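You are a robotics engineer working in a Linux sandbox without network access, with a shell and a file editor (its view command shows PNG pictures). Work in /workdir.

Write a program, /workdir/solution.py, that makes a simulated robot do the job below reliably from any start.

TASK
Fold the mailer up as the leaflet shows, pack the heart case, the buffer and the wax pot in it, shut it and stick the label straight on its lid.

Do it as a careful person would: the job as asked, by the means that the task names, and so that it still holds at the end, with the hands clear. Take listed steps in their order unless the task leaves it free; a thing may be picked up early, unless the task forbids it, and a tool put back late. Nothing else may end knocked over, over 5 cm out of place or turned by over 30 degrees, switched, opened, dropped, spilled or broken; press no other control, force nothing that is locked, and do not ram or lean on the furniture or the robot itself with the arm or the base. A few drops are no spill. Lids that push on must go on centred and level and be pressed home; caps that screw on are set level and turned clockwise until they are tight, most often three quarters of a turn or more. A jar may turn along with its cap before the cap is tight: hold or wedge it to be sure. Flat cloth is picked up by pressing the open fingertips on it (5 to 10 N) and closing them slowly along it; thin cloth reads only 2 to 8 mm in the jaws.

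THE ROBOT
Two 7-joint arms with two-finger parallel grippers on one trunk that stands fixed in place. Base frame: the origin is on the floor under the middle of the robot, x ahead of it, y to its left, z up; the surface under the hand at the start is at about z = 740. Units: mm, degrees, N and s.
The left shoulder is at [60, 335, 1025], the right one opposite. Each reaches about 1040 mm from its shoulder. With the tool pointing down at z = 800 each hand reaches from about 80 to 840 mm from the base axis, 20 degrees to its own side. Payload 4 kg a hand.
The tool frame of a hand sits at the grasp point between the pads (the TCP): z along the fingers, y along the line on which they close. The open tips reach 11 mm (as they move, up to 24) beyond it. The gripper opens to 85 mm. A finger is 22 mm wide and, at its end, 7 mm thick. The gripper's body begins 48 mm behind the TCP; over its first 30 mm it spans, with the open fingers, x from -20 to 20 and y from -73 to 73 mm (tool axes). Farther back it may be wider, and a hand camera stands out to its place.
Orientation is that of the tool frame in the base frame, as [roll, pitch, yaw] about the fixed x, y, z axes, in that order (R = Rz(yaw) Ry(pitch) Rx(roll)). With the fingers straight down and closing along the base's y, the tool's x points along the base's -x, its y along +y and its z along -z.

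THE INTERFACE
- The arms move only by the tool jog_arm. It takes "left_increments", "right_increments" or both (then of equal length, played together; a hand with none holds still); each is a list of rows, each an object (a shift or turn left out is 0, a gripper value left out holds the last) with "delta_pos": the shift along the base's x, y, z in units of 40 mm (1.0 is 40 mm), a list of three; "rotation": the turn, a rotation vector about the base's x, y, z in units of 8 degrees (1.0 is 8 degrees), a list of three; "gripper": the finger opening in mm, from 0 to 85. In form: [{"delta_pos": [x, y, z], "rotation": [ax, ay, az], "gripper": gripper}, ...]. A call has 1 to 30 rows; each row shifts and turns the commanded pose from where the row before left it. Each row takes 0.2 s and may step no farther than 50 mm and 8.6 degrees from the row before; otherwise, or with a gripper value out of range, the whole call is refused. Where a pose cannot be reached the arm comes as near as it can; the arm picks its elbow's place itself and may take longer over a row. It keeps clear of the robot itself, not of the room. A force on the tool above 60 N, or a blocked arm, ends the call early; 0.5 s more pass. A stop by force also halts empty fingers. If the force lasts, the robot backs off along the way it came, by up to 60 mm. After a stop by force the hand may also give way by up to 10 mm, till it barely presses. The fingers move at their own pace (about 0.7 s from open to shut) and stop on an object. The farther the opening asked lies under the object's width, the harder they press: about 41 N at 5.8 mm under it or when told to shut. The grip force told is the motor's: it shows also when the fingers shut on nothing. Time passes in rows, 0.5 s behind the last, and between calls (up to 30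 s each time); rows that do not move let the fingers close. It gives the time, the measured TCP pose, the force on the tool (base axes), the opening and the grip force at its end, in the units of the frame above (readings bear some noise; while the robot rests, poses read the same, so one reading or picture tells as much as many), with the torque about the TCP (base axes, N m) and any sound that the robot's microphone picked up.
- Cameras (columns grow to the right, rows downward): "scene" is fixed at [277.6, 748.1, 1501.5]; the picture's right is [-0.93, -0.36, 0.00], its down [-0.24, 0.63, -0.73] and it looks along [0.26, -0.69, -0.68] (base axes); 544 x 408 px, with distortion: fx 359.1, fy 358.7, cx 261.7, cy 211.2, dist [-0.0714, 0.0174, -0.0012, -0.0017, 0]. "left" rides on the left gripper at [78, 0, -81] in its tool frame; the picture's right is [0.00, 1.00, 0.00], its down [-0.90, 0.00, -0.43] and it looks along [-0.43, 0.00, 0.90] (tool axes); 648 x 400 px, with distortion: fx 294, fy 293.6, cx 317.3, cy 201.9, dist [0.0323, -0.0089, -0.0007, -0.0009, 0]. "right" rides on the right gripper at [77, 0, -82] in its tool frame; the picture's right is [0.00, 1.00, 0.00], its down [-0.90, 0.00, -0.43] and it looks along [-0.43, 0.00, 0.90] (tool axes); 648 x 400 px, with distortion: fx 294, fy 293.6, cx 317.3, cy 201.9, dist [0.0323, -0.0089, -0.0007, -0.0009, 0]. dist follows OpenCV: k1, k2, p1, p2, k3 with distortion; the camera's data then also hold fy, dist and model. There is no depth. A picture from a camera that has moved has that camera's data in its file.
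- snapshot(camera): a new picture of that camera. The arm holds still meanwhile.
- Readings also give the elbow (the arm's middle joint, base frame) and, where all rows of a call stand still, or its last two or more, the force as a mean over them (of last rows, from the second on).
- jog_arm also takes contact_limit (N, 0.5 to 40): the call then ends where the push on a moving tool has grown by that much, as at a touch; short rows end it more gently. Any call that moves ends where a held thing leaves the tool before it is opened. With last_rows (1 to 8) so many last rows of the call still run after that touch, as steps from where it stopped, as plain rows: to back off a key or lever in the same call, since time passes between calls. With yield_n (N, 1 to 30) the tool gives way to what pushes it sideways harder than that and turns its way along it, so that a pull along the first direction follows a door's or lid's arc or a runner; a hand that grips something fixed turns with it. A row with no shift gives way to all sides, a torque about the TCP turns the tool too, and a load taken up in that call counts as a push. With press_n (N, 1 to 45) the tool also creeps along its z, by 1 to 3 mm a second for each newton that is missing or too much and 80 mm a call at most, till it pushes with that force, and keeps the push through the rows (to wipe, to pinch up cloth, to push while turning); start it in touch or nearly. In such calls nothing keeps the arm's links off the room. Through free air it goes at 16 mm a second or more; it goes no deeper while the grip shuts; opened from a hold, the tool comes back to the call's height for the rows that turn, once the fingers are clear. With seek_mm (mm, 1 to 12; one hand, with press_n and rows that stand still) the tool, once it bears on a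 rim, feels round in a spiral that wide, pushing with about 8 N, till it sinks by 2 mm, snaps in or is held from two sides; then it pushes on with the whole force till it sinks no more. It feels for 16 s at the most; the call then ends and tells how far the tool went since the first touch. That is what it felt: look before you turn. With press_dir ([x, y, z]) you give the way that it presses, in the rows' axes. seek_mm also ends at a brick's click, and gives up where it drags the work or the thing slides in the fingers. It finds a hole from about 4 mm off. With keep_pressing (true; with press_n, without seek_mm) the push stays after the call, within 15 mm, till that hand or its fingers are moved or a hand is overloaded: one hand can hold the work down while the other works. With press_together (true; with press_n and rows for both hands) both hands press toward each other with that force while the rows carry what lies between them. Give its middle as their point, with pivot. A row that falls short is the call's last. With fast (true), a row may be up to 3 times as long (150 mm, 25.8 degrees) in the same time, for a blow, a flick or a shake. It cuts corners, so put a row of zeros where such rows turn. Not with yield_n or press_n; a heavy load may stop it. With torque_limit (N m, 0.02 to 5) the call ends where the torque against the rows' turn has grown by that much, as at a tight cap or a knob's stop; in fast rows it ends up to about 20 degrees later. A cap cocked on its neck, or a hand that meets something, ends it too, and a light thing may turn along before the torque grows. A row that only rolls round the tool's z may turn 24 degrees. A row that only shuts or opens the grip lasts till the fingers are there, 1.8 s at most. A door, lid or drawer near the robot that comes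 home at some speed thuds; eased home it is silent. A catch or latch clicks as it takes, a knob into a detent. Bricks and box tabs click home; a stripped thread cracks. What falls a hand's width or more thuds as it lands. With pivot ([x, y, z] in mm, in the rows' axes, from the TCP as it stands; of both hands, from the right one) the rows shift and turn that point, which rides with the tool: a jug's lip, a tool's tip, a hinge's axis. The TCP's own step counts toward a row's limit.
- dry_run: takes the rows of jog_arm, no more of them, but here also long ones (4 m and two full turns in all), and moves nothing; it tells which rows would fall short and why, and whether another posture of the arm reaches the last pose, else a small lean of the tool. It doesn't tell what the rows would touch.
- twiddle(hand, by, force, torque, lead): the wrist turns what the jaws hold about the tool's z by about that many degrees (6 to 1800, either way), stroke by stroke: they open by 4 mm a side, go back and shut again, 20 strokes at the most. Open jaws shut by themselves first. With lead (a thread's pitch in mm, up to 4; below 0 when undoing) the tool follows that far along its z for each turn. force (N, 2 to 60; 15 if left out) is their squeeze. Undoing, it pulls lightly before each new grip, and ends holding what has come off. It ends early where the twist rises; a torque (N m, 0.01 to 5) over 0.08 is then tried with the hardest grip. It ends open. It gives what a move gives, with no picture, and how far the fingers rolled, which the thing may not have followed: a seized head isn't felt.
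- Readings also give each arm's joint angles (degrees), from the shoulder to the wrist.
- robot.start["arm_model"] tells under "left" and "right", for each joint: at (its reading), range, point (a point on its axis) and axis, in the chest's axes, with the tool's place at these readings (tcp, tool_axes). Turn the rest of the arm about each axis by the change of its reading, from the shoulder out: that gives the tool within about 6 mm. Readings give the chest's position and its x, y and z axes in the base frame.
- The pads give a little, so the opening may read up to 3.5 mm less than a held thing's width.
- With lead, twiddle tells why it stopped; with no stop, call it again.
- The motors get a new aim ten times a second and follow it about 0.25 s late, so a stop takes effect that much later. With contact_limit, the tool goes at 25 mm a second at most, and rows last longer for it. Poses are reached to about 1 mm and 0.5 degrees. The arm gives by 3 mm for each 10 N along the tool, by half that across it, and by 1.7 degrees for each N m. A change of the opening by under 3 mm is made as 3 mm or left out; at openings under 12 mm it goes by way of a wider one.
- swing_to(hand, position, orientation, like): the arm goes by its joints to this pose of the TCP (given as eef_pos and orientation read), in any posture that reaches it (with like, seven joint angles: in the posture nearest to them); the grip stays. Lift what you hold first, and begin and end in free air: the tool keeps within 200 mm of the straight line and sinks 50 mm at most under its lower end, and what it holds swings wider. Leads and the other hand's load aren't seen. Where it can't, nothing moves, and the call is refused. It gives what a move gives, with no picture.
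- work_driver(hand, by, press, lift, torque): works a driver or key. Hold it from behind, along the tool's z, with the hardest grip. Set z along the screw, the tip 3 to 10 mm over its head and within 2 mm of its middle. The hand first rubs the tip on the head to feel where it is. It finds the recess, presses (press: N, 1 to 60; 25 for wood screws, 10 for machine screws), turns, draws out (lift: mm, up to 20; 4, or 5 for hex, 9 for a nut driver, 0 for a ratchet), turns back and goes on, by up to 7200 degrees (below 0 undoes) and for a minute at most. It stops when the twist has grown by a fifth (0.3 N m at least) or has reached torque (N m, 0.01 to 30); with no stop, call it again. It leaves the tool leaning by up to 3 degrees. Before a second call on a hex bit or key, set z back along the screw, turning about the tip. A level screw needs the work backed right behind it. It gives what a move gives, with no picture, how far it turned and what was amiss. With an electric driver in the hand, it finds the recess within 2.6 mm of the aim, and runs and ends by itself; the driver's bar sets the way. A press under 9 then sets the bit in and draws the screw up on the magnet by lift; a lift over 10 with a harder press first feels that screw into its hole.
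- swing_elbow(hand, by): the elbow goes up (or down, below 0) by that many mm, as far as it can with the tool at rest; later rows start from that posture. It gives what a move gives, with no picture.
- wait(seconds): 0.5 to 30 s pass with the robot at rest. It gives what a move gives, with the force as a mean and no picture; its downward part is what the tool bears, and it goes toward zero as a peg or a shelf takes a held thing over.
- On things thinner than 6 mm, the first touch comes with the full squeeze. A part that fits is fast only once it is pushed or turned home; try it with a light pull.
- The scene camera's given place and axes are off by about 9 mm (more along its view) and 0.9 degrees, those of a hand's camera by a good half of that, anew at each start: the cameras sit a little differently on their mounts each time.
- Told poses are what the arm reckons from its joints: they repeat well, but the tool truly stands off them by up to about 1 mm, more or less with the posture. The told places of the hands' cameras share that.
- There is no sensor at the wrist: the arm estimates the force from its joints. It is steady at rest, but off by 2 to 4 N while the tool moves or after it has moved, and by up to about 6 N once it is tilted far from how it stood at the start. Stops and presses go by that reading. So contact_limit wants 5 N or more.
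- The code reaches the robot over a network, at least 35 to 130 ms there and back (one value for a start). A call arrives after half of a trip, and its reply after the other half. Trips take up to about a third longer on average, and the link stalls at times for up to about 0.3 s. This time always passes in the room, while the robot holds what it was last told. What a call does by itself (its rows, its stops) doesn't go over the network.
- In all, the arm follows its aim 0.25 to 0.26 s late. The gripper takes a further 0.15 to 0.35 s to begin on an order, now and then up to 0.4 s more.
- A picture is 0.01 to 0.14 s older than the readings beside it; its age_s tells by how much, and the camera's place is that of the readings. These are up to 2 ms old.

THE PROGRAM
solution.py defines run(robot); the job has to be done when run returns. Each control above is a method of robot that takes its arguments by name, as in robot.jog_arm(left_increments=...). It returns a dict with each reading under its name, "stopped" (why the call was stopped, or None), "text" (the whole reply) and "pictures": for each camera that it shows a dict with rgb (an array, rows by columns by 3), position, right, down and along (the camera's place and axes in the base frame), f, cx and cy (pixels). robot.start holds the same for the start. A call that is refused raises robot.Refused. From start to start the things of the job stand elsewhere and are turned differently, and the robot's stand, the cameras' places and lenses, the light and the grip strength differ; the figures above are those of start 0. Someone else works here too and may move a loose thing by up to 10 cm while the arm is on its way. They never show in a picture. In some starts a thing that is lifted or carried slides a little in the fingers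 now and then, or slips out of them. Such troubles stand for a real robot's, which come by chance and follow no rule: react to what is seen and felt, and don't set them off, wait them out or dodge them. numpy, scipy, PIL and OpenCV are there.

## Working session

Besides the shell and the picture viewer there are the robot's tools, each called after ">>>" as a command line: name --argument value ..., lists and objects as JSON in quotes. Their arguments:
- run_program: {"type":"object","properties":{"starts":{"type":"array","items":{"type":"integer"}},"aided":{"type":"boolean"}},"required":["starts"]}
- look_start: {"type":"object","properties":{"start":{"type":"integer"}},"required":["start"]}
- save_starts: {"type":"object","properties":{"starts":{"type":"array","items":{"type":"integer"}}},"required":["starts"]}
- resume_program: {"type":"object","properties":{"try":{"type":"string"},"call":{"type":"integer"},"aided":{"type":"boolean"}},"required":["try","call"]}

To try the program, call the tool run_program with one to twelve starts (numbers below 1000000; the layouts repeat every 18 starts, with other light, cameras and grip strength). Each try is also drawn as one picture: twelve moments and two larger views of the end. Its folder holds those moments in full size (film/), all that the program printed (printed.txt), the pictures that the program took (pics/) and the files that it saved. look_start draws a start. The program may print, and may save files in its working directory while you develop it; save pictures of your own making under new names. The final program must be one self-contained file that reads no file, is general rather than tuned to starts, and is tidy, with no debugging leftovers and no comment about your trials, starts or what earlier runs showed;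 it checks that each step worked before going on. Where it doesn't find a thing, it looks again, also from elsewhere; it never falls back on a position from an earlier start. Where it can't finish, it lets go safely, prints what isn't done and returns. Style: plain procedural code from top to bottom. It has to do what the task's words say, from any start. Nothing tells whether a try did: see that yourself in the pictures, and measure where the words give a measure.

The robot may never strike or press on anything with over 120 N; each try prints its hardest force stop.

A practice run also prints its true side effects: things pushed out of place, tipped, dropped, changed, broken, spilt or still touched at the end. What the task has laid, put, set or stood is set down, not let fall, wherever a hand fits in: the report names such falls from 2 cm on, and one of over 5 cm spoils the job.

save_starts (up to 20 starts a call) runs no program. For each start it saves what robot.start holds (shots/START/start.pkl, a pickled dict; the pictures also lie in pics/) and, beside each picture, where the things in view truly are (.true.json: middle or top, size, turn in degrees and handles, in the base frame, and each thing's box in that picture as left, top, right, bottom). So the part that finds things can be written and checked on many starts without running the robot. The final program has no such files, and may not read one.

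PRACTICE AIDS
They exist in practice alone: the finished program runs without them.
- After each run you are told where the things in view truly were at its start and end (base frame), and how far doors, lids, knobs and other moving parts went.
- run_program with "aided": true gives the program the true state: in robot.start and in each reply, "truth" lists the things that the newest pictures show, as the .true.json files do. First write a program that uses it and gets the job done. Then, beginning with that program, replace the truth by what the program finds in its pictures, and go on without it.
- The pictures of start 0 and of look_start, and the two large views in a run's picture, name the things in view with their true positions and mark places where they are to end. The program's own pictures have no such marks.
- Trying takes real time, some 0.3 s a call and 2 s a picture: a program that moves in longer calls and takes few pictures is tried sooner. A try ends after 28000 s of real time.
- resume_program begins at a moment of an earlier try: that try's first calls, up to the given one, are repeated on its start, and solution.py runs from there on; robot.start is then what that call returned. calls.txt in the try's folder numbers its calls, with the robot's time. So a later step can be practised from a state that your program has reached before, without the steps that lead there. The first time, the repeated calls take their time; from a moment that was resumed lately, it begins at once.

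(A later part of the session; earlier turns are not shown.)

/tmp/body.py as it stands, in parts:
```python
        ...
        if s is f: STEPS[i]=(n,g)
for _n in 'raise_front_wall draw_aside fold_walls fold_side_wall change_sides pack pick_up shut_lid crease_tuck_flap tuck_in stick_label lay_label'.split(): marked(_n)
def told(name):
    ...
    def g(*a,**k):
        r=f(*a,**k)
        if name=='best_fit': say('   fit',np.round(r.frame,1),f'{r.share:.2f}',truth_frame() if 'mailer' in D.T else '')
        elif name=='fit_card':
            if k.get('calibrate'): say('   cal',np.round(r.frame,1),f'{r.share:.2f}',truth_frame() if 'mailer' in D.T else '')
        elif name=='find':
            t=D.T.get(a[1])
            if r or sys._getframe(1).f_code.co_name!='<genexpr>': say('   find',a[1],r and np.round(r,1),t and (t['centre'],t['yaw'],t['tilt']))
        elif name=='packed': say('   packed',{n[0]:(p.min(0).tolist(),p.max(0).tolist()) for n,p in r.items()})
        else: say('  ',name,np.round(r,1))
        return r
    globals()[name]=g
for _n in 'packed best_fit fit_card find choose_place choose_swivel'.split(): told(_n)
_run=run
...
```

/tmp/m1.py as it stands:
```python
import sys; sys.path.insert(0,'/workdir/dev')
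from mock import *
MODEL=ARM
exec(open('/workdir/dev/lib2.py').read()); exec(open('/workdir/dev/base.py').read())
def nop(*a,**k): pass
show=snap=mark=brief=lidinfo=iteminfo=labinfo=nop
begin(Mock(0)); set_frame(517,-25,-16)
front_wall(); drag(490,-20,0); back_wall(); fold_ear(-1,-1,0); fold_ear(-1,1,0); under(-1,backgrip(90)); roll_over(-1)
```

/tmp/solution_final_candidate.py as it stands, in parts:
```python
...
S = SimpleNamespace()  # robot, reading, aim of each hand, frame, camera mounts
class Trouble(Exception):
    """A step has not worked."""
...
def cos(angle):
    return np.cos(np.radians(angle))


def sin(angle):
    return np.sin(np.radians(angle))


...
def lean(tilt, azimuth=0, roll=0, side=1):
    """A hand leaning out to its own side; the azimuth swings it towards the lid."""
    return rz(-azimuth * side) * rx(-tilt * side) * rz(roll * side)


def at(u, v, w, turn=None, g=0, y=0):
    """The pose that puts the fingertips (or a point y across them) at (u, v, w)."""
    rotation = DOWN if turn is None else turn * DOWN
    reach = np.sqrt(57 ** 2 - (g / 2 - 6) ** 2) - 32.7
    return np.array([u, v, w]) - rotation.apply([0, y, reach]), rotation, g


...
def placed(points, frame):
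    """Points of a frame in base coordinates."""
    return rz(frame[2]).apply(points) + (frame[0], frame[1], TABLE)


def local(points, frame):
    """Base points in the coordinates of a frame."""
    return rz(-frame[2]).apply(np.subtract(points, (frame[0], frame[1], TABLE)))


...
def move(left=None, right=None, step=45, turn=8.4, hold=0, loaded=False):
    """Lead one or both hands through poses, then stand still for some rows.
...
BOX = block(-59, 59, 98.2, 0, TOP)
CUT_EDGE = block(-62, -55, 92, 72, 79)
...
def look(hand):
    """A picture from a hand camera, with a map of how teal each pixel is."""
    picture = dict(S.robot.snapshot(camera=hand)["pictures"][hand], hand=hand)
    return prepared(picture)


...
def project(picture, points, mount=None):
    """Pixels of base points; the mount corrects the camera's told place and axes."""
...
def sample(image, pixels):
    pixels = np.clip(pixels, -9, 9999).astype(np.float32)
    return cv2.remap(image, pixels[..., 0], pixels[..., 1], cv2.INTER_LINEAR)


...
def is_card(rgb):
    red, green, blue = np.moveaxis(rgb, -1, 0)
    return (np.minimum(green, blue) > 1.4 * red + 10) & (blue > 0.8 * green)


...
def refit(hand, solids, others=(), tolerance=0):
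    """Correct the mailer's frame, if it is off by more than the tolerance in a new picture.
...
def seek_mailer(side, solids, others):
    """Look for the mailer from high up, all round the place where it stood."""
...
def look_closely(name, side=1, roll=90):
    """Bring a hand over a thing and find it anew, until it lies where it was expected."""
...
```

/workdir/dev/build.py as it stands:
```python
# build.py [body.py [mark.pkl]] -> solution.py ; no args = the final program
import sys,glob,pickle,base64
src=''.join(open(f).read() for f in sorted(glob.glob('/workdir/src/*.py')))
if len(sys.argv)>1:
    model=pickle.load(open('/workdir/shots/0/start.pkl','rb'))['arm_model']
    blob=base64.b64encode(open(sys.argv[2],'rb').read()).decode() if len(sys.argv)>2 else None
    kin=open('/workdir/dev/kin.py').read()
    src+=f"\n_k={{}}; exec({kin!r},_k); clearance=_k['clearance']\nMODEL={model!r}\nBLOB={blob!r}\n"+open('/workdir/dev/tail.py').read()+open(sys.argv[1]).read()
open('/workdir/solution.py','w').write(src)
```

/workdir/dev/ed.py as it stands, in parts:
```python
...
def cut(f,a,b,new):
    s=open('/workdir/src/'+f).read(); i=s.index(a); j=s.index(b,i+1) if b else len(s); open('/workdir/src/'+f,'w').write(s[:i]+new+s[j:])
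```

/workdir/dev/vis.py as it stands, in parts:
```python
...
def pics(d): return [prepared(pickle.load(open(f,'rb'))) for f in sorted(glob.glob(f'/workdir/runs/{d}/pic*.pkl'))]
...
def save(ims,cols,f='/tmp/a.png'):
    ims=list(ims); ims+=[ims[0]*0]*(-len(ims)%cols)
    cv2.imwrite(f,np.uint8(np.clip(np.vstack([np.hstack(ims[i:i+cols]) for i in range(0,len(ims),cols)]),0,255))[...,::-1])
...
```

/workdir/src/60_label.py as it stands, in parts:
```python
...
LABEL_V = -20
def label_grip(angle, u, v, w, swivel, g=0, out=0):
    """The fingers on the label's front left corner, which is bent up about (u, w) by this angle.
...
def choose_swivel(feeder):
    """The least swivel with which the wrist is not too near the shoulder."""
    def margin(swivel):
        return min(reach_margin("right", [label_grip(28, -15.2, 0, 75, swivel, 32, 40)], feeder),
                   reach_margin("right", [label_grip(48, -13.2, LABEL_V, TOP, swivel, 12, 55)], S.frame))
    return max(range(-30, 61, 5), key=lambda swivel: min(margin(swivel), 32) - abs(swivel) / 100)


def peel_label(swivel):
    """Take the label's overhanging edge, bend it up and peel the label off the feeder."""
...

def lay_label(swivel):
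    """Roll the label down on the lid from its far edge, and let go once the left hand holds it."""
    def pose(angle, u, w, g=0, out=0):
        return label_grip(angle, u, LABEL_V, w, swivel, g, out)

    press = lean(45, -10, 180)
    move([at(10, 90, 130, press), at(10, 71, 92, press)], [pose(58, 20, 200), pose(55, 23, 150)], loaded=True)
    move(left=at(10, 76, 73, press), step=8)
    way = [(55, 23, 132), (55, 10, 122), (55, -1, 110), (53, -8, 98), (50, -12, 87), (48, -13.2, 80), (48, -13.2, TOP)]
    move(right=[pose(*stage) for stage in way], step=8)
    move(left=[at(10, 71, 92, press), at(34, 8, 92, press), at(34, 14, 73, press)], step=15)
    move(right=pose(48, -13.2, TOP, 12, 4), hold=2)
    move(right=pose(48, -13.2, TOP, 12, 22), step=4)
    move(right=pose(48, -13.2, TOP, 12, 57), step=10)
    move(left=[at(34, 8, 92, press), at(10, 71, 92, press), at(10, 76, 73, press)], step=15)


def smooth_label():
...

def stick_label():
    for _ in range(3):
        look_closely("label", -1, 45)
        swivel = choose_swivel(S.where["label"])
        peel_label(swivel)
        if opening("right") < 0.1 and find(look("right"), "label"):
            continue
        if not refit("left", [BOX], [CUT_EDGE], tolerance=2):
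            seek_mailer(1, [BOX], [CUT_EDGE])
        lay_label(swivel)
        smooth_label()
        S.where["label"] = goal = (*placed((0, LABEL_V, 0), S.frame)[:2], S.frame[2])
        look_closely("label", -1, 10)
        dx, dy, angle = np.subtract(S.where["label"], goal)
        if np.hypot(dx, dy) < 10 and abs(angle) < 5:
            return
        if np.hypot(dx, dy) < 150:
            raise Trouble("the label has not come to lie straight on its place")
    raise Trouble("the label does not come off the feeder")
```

>>> resume_program --try "084_start109" --call 213 --aided true

```text
start 109: the program ran to its end; ended at 421 s after 6 calls; force stops 0; side effects: pk label is still touched; picture: runs/090_start109/film.png
truly, at the start (base frame, mm): mailer middle [547.0, -29.0, 741.0], turned -99.0 degrees; heart case middle [464.0, 273.0, 748.0], turned 14.0 degrees; mailer inside top [551.0, -30.0, 743.0], turned -99.0 degrees; buffer middle [754.0, 204.0, 748.0], turned -91.0 degrees; wax pot middle [427.0, 455.0, 748.0], turned 60.0 degrees; label middle [622.0, -313.0, 815.0], turned -59.0 degrees; mailer right outer wall middle [526.0, -164.0, 741.0], turned to -0.0 degrees (shut 90.0, open 0.0); mailer right wall top middle [520.0, -204.0, 741.0], turned to 0.0 degrees (shut 90.0, open 0.0); mailer right front ear middle [434.0, -135.0, 741.0], turned to -0.0 degrees (shut 90.0, open 0.0); mailer right inner wall middle [513.0, -244.0, 741.0], turned to 0.0 degrees (shut 90.0, open 0.0); mailer right back ear middle [622.0, -164.0, 741.0], turned to 0.0 degrees (shut 90.0, open 0.0); label feeder middle [654.0, -294.0, 777.0], turned -59.0 degrees; mailer front wall middle [452.0, -14.0, 741.0], turned to -0.0 degrees (shut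 90.0, open 0.0); mailer back wall middle [643.0, -45.0, 741.0], turned to -0.0 degrees (shut 90.0, open 0.0); mailer left inner wall middle [581.0, 185.0, 741.0], turned to 0.0 degrees (shut 90.0, open 0.0); mailer right lid wing middle [718.0, -173.0, 741.0], turned to 0.0 degrees (shut 90.0, open 0.0)
truly, at the end (base frame, mm): label middle [525.0, 143.0, 867.0], turned -91.0 degrees; mailer left wall top middle [490.0, 256.0, 816.0], turned to 91.5 degrees (shut 90.0, open 0.0); mailer left lid wing middle [492.0, 244.0, 786.0], turned to 98.1 degrees (shut 90.0, open 0.0); mailer lid middle [496.0, 161.0, 814.0], turned to 91.3 degrees (shut 90.0, open 0.0); mailer left outer wall middle [489.0, 260.0, 779.0], turned to 89.6 degrees (shut 90.0, open 0.0); mailer left inner wall middle [490.0, 253.0, 779.0], turned to 88.0 degrees (shut 90.0, open 0.0); mailer left front ear middle [457.0, 254.0, 778.0], turned to 89.5 degrees (shut 90.0, open 0.0); mailer right wall top middle [503.0, 66.0, 817.0], turned to 89.2 degrees (shut 90.0, open 0.0); mailer tuck flap middle [440.0, 157.0, 778.0], turned to 88.4 degrees (shut 90.0, open 0.0); mailer back wall middle [554.0, 165.0, 779.0], turned to 91.0 degrees (shut 90.0, open 0.0); mailer front wall middle [437.0, 157.0, 779.0], turned to 89.3 degrees (shut 90.0, open 0.0); mailer right inner wall middle [503.0, 70.0, 780.0], turned to 90.2 degrees (shut 90.0, open 0.0); mailer right outer wall middle [503.0, 63.0, 779.0], turned to 89.6 degrees (shut 90.0, open 0.0); brass hook middle [677.0, 615.0, 774.0], turned -90.0 degrees; oak cross bar middle [615.0, 650.0, 748.0], turned -90.0 degrees; white tray middle [490.0, 690.0, 752.0], turned -90.0 degrees
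truly, parts that move: mailer right outer wall turns from 90 (shut) to 0 (open) degrees: -0 at the start, -0 to 90.4 on the way, 89.6 at the end; mailer right wall top turns from 90 (shut) to 0 (open) degrees: 0 at the start, 0 to 91 on the way, 89.2 at the end; mailer right front ear turns from 90 (shut) to 0 (open) degrees: -0 at the start, -27.9 to 147.9 on the way, 89.5 at the end; mailer right inner wall turns from 90 (shut) to 0 (open) degrees: 0 at the start, 0 to 111.2 on the way, 90.2 at the end; mailer right back ear turns from 90 (shut) to 0 (open) degrees: 0 at the start, -1.4 to 161 on the way, 89.5 at the end; mailer front wall turns from 90 (shut) to 0 (open) degrees: -0 at the start, -0 to 147.2 on the way, 89.3 at the end; mailer back wall turns from 90 (shut) to 0 (open) degrees: -0 at the start, -0 to 91 on the way, 91 at the end; mailer left inner wall turns from 90 (shut) to 0 (open) degrees: 0 at the start, 0 to 108.2 on the way, 88 at the end
```

```bash
cd /workdir; cat runs/090_start109/log.txt | grep -v "^   J" | cut -c1-200; cat > /tmp/k.py <<'E'
exec(open('/workdir/dev/vis.py').read())
ims=[]
for p in pics(sys.argv[1]):
    S.mount=p['mount']; t=[t for t in p['truth'] if t['name']=='label'][0]; print(local(t['centre'],p['frame']),t)
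    ims.append(np.uint8(p['rgb'])[::-1,::-1])
save(ims,2)
E
python /tmp/k.py 090_start109
```

```text
   choose_swivel 5
#214 t418 rest: L[70.3,130.1,169.4] g85.1 F[1,3,-1] R[11.7,14.8,210.4] g0.4 F[1,-3,-2] |[496,161,741]4/0 bw=91 fw=89 lbe=90 lfe=90 liw=88 llw=98 low=90 lwt=92 lid=91 rwt=89 l[25,-20,177]-95/67
#215 pic left rest
#216 t420 rest: L[60.2,119.5,150.1] g85.1 F[3,2,-2] R[13.3,14.3,185.3] g0.4 F[1,-1,1] |[496,161,741]4/0 tf=88 l[29,-20,153]-93/63
#217 pic left rest
#218 t421 rest: L[10.3,89.2,129.4] g0.0 F[3,2,-2] R[14.3,14.9,160.2] g0.4 F[-1,-3,0] |[496,161,741]4/0  l[29,-19,127]-95/63
#219 pic left rest
[ 24.91 -19.02 177.  ] {'name': 'label', 'centre': [521.0, 143.0, 917.0], 'size': [100.0, 91.0, 0.0], 'yaw': -90.0, 'tilt': 65, 'foot_top_z': [874.0, 960.0]}
[ 28.84 -20.28 152.  ] {'name': 'label', 'centre': [525.0, 142.0, 892.0], 'size': [100.0, 91.0, 0.0], 'yaw': -90.0, 'tilt': 62, 'foot_top_z': [850.0, 934.0]}
[ 28.91 -19.29 127.  ] {'name': 'label', 'centre': [525.0, 143.0, 867.0], 'size': [100.0, 91.0, 0.0], 'yaw': -91.0, 'tilt': 63, 'foot_top_z': [825.0, 910.0]}
```

View /tmp/a.png

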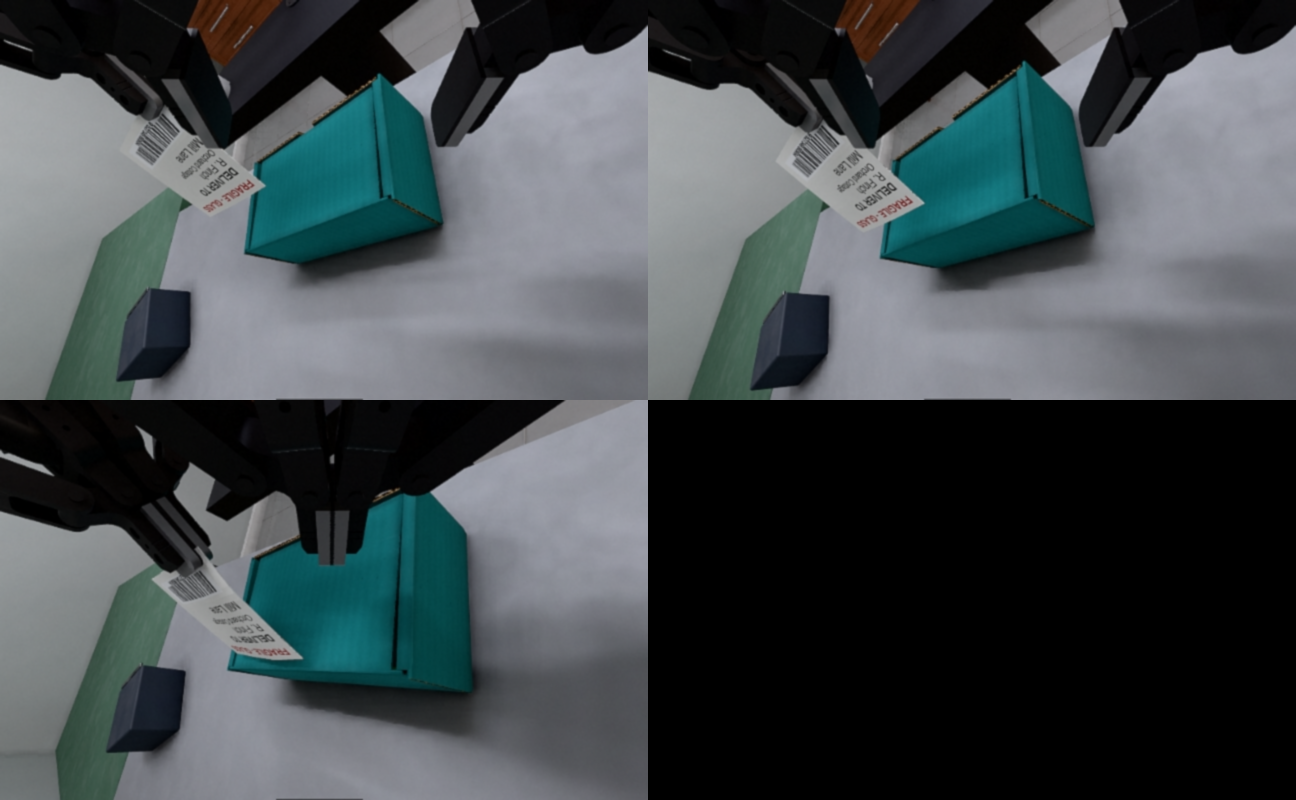

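```bash
cd /workdir; python - <<'E'
import sys; sys.path.insert(0,'dev')
from ed import *
cut('60_label.py','def lay_label','    move(left=at(10, 76, 73, press), step=8)','''def label_slide(swivel):
    """Hang the label over the lid and see how far it has slid out of the fingers; None if it is not there."""
    move(at(60, 120, 150, lean(45, 0, 180), 85),
         [label_grip(58, 20, LABEL_V, 200, swivel), label_grip(56, 22, LABEL_V, 175, swivel)], loaded=True)
    picture = look("left")
    slides = np.linspace(-12, 18, 61)
    points = placed([(46 + s * cos(63), v, 115.5 - s * sin(63)) for s in slides for v in range(6, 25, 3)], S.frame)
    covered = 1 - is_card(sample(picture["rgb"], project(picture, points)[None])).mean()
    return np.quantile(slides, covered) if covered > 0.1 else None


def lay_label(swivel, slide):
    """Roll the label down on the lid from its far edge, and let go once the left hand holds it."""
    def pose(angle, u, w, g=0, out=0):
        return label_grip(angle, u - 2 - slide * cos(angle), LABEL_V, w + slide * sin(angle), swivel, g, out)

    press = lean(45, -10, 180)
    move([at(10, 90, 130, press), at(10, 71, 92, press)], pose(55, 23, 150), loaded=True)
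''')
cut('60_label.py','def stick_label',None,'''def take_label():
    """Peel the label off and bring it over the lid: the hand's swivel and the label's slide."""
    for _ in range(3):
        look_closely("label", -1, 45)
        swivel = choose_swivel(S.where["label"])
        peel_label(swivel)
        if not refit("left", [BOX], [CUT_EDGE], tolerance=2):
            seek_mailer(1, [BOX], [CUT_EDGE])
        slide = label_slide(swivel)
        if slide is not None:
            return swivel, slide
    raise Trouble("the label does not come off the feeder")


def stick_label():
    lay_label(*take_label())
    smooth_label()
    S.where["label"] = goal = (*placed((0, LABEL_V, 0), S.frame)[:2], S.frame[2])
    look_closely("label", -1, 10)
    dx, dy, angle = np.subtract(S.where["label"], goal)
    if np.hypot(dx, dy) > 10 or abs(angle) > 5:
        raise Trouble("the label has not come to lie straight on its place")


''')
E
sed -i 's/ stick_label lay_label/ stick_label label_slide/; s/choose_place choose_swivel/choose_place choose_swivel label_slide/' dev/t2.py
sed -i "s/else: say('  ',name,np.round(r,1))/else: say('  ',name,r if r is None else np.round(r,1))/" dev/t2.py
cat dev/t2.py > /tmp/body.py; cat >> /tmp/body.py <<'E'
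def rest():
    swivel=choose_swivel(S.where['label'])
    slide=label_slide(swivel); print(slide)
    lay_label(swivel,slide); smooth_label()
    S.where["label"] = goal = (*placed((0, LABEL_V, 0), S.frame)[:2], S.frame[2])
    look_closely("label", -1, 10); print(np.subtract(S.where["label"], goal))
E
python dev/build.py /tmp/body.py runs/084_start109/mark_lay_label16.pkl
```

```text
(no output)
```

>>> resume_program --try "084_start109" --call 213 --aided true

```text
start 109: the program ran to its end; ended at 463 s after 24 calls; force stops 0; side effects: none; picture: runs/091_start109/film.png
truly, at the start (base frame, mm): mailer middle [547.0, -29.0, 741.0], turned -99.0 degrees; heart case middle [464.0, 273.0, 748.0], turned 14.0 degrees; mailer inside top [551.0, -30.0, 743.0], turned -99.0 degrees; buffer middle [754.0, 204.0, 748.0], turned -91.0 degrees; wax pot middle [427.0, 455.0, 748.0], turned 60.0 degrees; label middle [622.0, -313.0, 815.0], turned -59.0 degrees; mailer right outer wall middle [526.0, -164.0, 741.0], turned to -0.0 degrees (shut 90.0, open 0.0); mailer right wall top middle [520.0, -204.0, 741.0], turned to 0.0 degrees (shut 90.0, open 0.0); mailer right front ear middle [434.0, -135.0, 741.0], turned to -0.0 degrees (shut 90.0, open 0.0); mailer right inner wall middle [513.0, -244.0, 741.0], turned to 0.0 degrees (shut 90.0, open 0.0); mailer right back ear middle [622.0, -164.0, 741.0], turned to 0.0 degrees (shut 90.0, open 0.0); label feeder middle [654.0, -294.0, 777.0], turned -59.0 degrees; mailer front wall middle [452.0, -14.0, 741.0], turned to -0.0 degrees (shut 90.0, open 0.0); mailer back wall middle [643.0, -45.0, 741.0], turned to -0.0 degrees (shut 90.0, open 0.0); mailer left inner wall middle [581.0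, 185.0, 741.0], turned to 0.0 degrees (shut 90.0, open 0.0); mailer right lid wing middle [718.0, -173.0, 741.0], turned to 0.0 degrees (shut 90.0, open 0.0)
truly, at the end (base frame, mm): mailer middle [496.0, 162.0, 741.0], turned -86.0 degrees; label middle [496.0, 140.0, 816.0], turned -86.0 degrees; mailer right wall top middle [503.0, 67.0, 817.0], turned to 89.2 degrees (shut 90.0, open 0.0); mailer left wall top middle [490.0, 257.0, 816.0], turned to 91.4 degrees (shut 90.0, open 0.0); mailer lid middle [497.0, 162.0, 814.0], turned to 91.5 degrees (shut 90.0, open 0.0); mailer right lid wing middle [504.0, 80.0, 787.0], turned to 99.7 degrees (shut 90.0, open 0.0); mailer right front ear middle [470.0, 65.0, 778.0], turned to 89.5 degrees (shut 90.0, open 0.0); mailer right inner wall middle [503.0, 71.0, 780.0], turned to 90.3 degrees (shut 90.0, open 0.0); mailer right outer wall middle [503.0, 64.0, 779.0], turned to 89.6 degrees (shut 90.0, open 0.0); mailer front wall middle [437.0, 158.0, 779.0], turned to 89.4 degrees (shut 90.0, open 0.0); mailer tuck flap middle [440.0, 158.0, 778.0], turned to 88.2 degrees (shut 90.0, open 0.0); mailer left lid wing middle [492.0, 245.0, 786.0], turned to 98.1 degrees (shut 90.0, open 0.0); mailer left outer wall middle [489.0, 260.0, 779.0], turned to 89.6 degrees (shut 90.0, open 0.0); mailer left inner wall middle [490.0, 253.0, 779.0], turned to 88.1 degrees (shut 90.0, open 0.0); mailer left back ear middle [521.0, 259.0, 777.0], turned to 89.5 degrees (shut 90.0, open 0.0); mailer back wall middle [555.0, 166.0, 779.0], turned to 90.8 degrees (shut 90.0, open 0.0)
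truly, parts that move: mailer right outer wall turns from 90 (shut) to 0 (open) degrees: -0 at the start, -0 to 89.6 on the way, 89.6 at the end; mailer right wall top turns from 90 (shut) to 0 (open) degrees: 0 at the start, 0 to 89.2 on the way, 89.2 at the end; mailer right front ear turns from 90 (shut) to 0 (open) degrees: -0 at the start, -0 to 89.5 on the way, 89.5 at the end; mailer right inner wall turns from 90 (shut) to 0 (open) degrees: 0 at the start, 0 to 90.3 on the way, 90.3 at the end; mailer right back ear turns from 90 (shut) to 0 (open) degrees: 0 at the start, 0 to 0 on the way, 0 at the end; mailer front wall turns from 90 (shut) to 0 (open) degrees: -0 at the start, -0 to 89.4 on the way, 89.4 at the end; mailer back wall turns from 90 (shut) to 0 (open) degrees: -0 at the start, -0 to 91 on the way, 90.8 at the end; mailer left inner wall turns from 90 (shut) to 0 (open) degrees: 0 at the start, 0 to 88.1 on the way, 88.1 at the end
6.1264637002341935
[-0.40701649 -1.50952358  0.80503502]
```

```bash
cd /workdir; timeout 500 python dev/m1.py "[4,9,14,16]"; python dev/build.py dev/t2.py; cat dev/sm.py
```

```text
4 [432,4,-2]>[432,4,0] b[780,267]>[732,267] sw-15 flipl@carry:57 flipr@fold_ears:115 t419 
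    5: steady_box:123 g-7/20; draw_off_wall:136 g4/36; draw_off_wall:137 g-0/31; steady_box:123 g6/16; draw_off_wall:137 g7/26
9 [501,-23,-11]>[456,4,-4] sw-10 flipr@fold_ears:115 t407 
    5: steady_box:123 g-7/20; draw_off_wall:136 g4/36; draw_off_wall:137 g-0/31; steady_box:123 g6/16; draw_off_wall:137 g7/26
14 [467,4,-34]>[437,108,4] h[407,350]>[383,422] w[527,344]>[623,344] b[324,171]>[492,423] sw35 flipl@carry:57 flipr@fold_ears:115 t438 
    5: steady_box:123 g-7/20; draw_off_wall:136 g4/36; draw_off_wall:137 g-0/31; steady_box:123 g6/16; draw_off_wall:137 g7/26
16 [539,-30,17]>[524,17,4] b[605,214]>[725,250] sw0 flipr@peel_label:32 t418 
    5: steady_box:123 g-7/20; draw_off_wall:136 g4/36; draw_off_wall:137 g-0/31; steady_box:123 g6/16; draw_off_wall:137 g7/26
# sm.py run... : odd events of a try
import sys,re,glob,collections
for pat in sys.argv[1:]:
  for d in sorted(glob.glob(f'/workdir/runs/{pat}*')):
    L=open(d+'/log.txt').read().split('\n'); out=[]; who=''; n=0; cnt=collections.Counter(); fmax=(0,''); gap=(99,'')
    for l in L:
        m=re.match(r'#(\d+) t\d+ (\w+):',l)
        if m:
            n,who=int(m[1]),m[2]; cnt[who]+=1
            for f in re.findall(r'F\[(-?\d+),(-?\d+),(-?\d+)\]',l):
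                f=sum(int(x)**2 for x in f)**.5
                if who not in('latch_side_wall','steady_box','crease_front_wall','crease_tuck_flap','tuck_in') and f>fmax[0]: fmax=(round(f),f'{who}#{n}')
            g=re.search(r'gap(-?\d+)/',l)
            if g and int(g[1])<gap[0]: gap=(int(g[1]),f'{who}#{n}')
        elif l.startswith('   !!'):
            t=re.sub(r' ?(left|right) joints allow[^]]*\] ?\|?','',l[6:]).replace('; the commanded pose is now the measured one','').replace('the held thing left the tool','LEFT').replace('stopped in row ','r').replace('heard: ','').replace(' hand','').strip()
            if t and t!='click, click': out.append(f'{who}#{n}:{t[:70]}')
        elif l.startswith('   fit'):
            m=re.search(r'\] (\d\.\d+)',l)
        elif l.startswith('   find') and 'None' in l.split('(')[0]: out.append(f'#{n}:nofind {l.split()[1]}')
        elif l.startswith('   packed'): last=l.strip()
    usual=dict(raise_front_wall=5,take_front_wall=2,take_back_wall=5,double_side_wall=26,latch_side_wall=6,pick_up=9,carry=12,stow=6,draw_aside=0,draw_off_wall=0,go_to_lookout=2,press_lid_home=3,peel_label=5,let_go=0,packed=1)
    print(d.split('/')[-1],'calls',n,'F',*fmax,'gap',*gap,{k:cnt[k] for k in usual if cnt[k]!=usual[k]}); print('    ','; '.join(out))
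```

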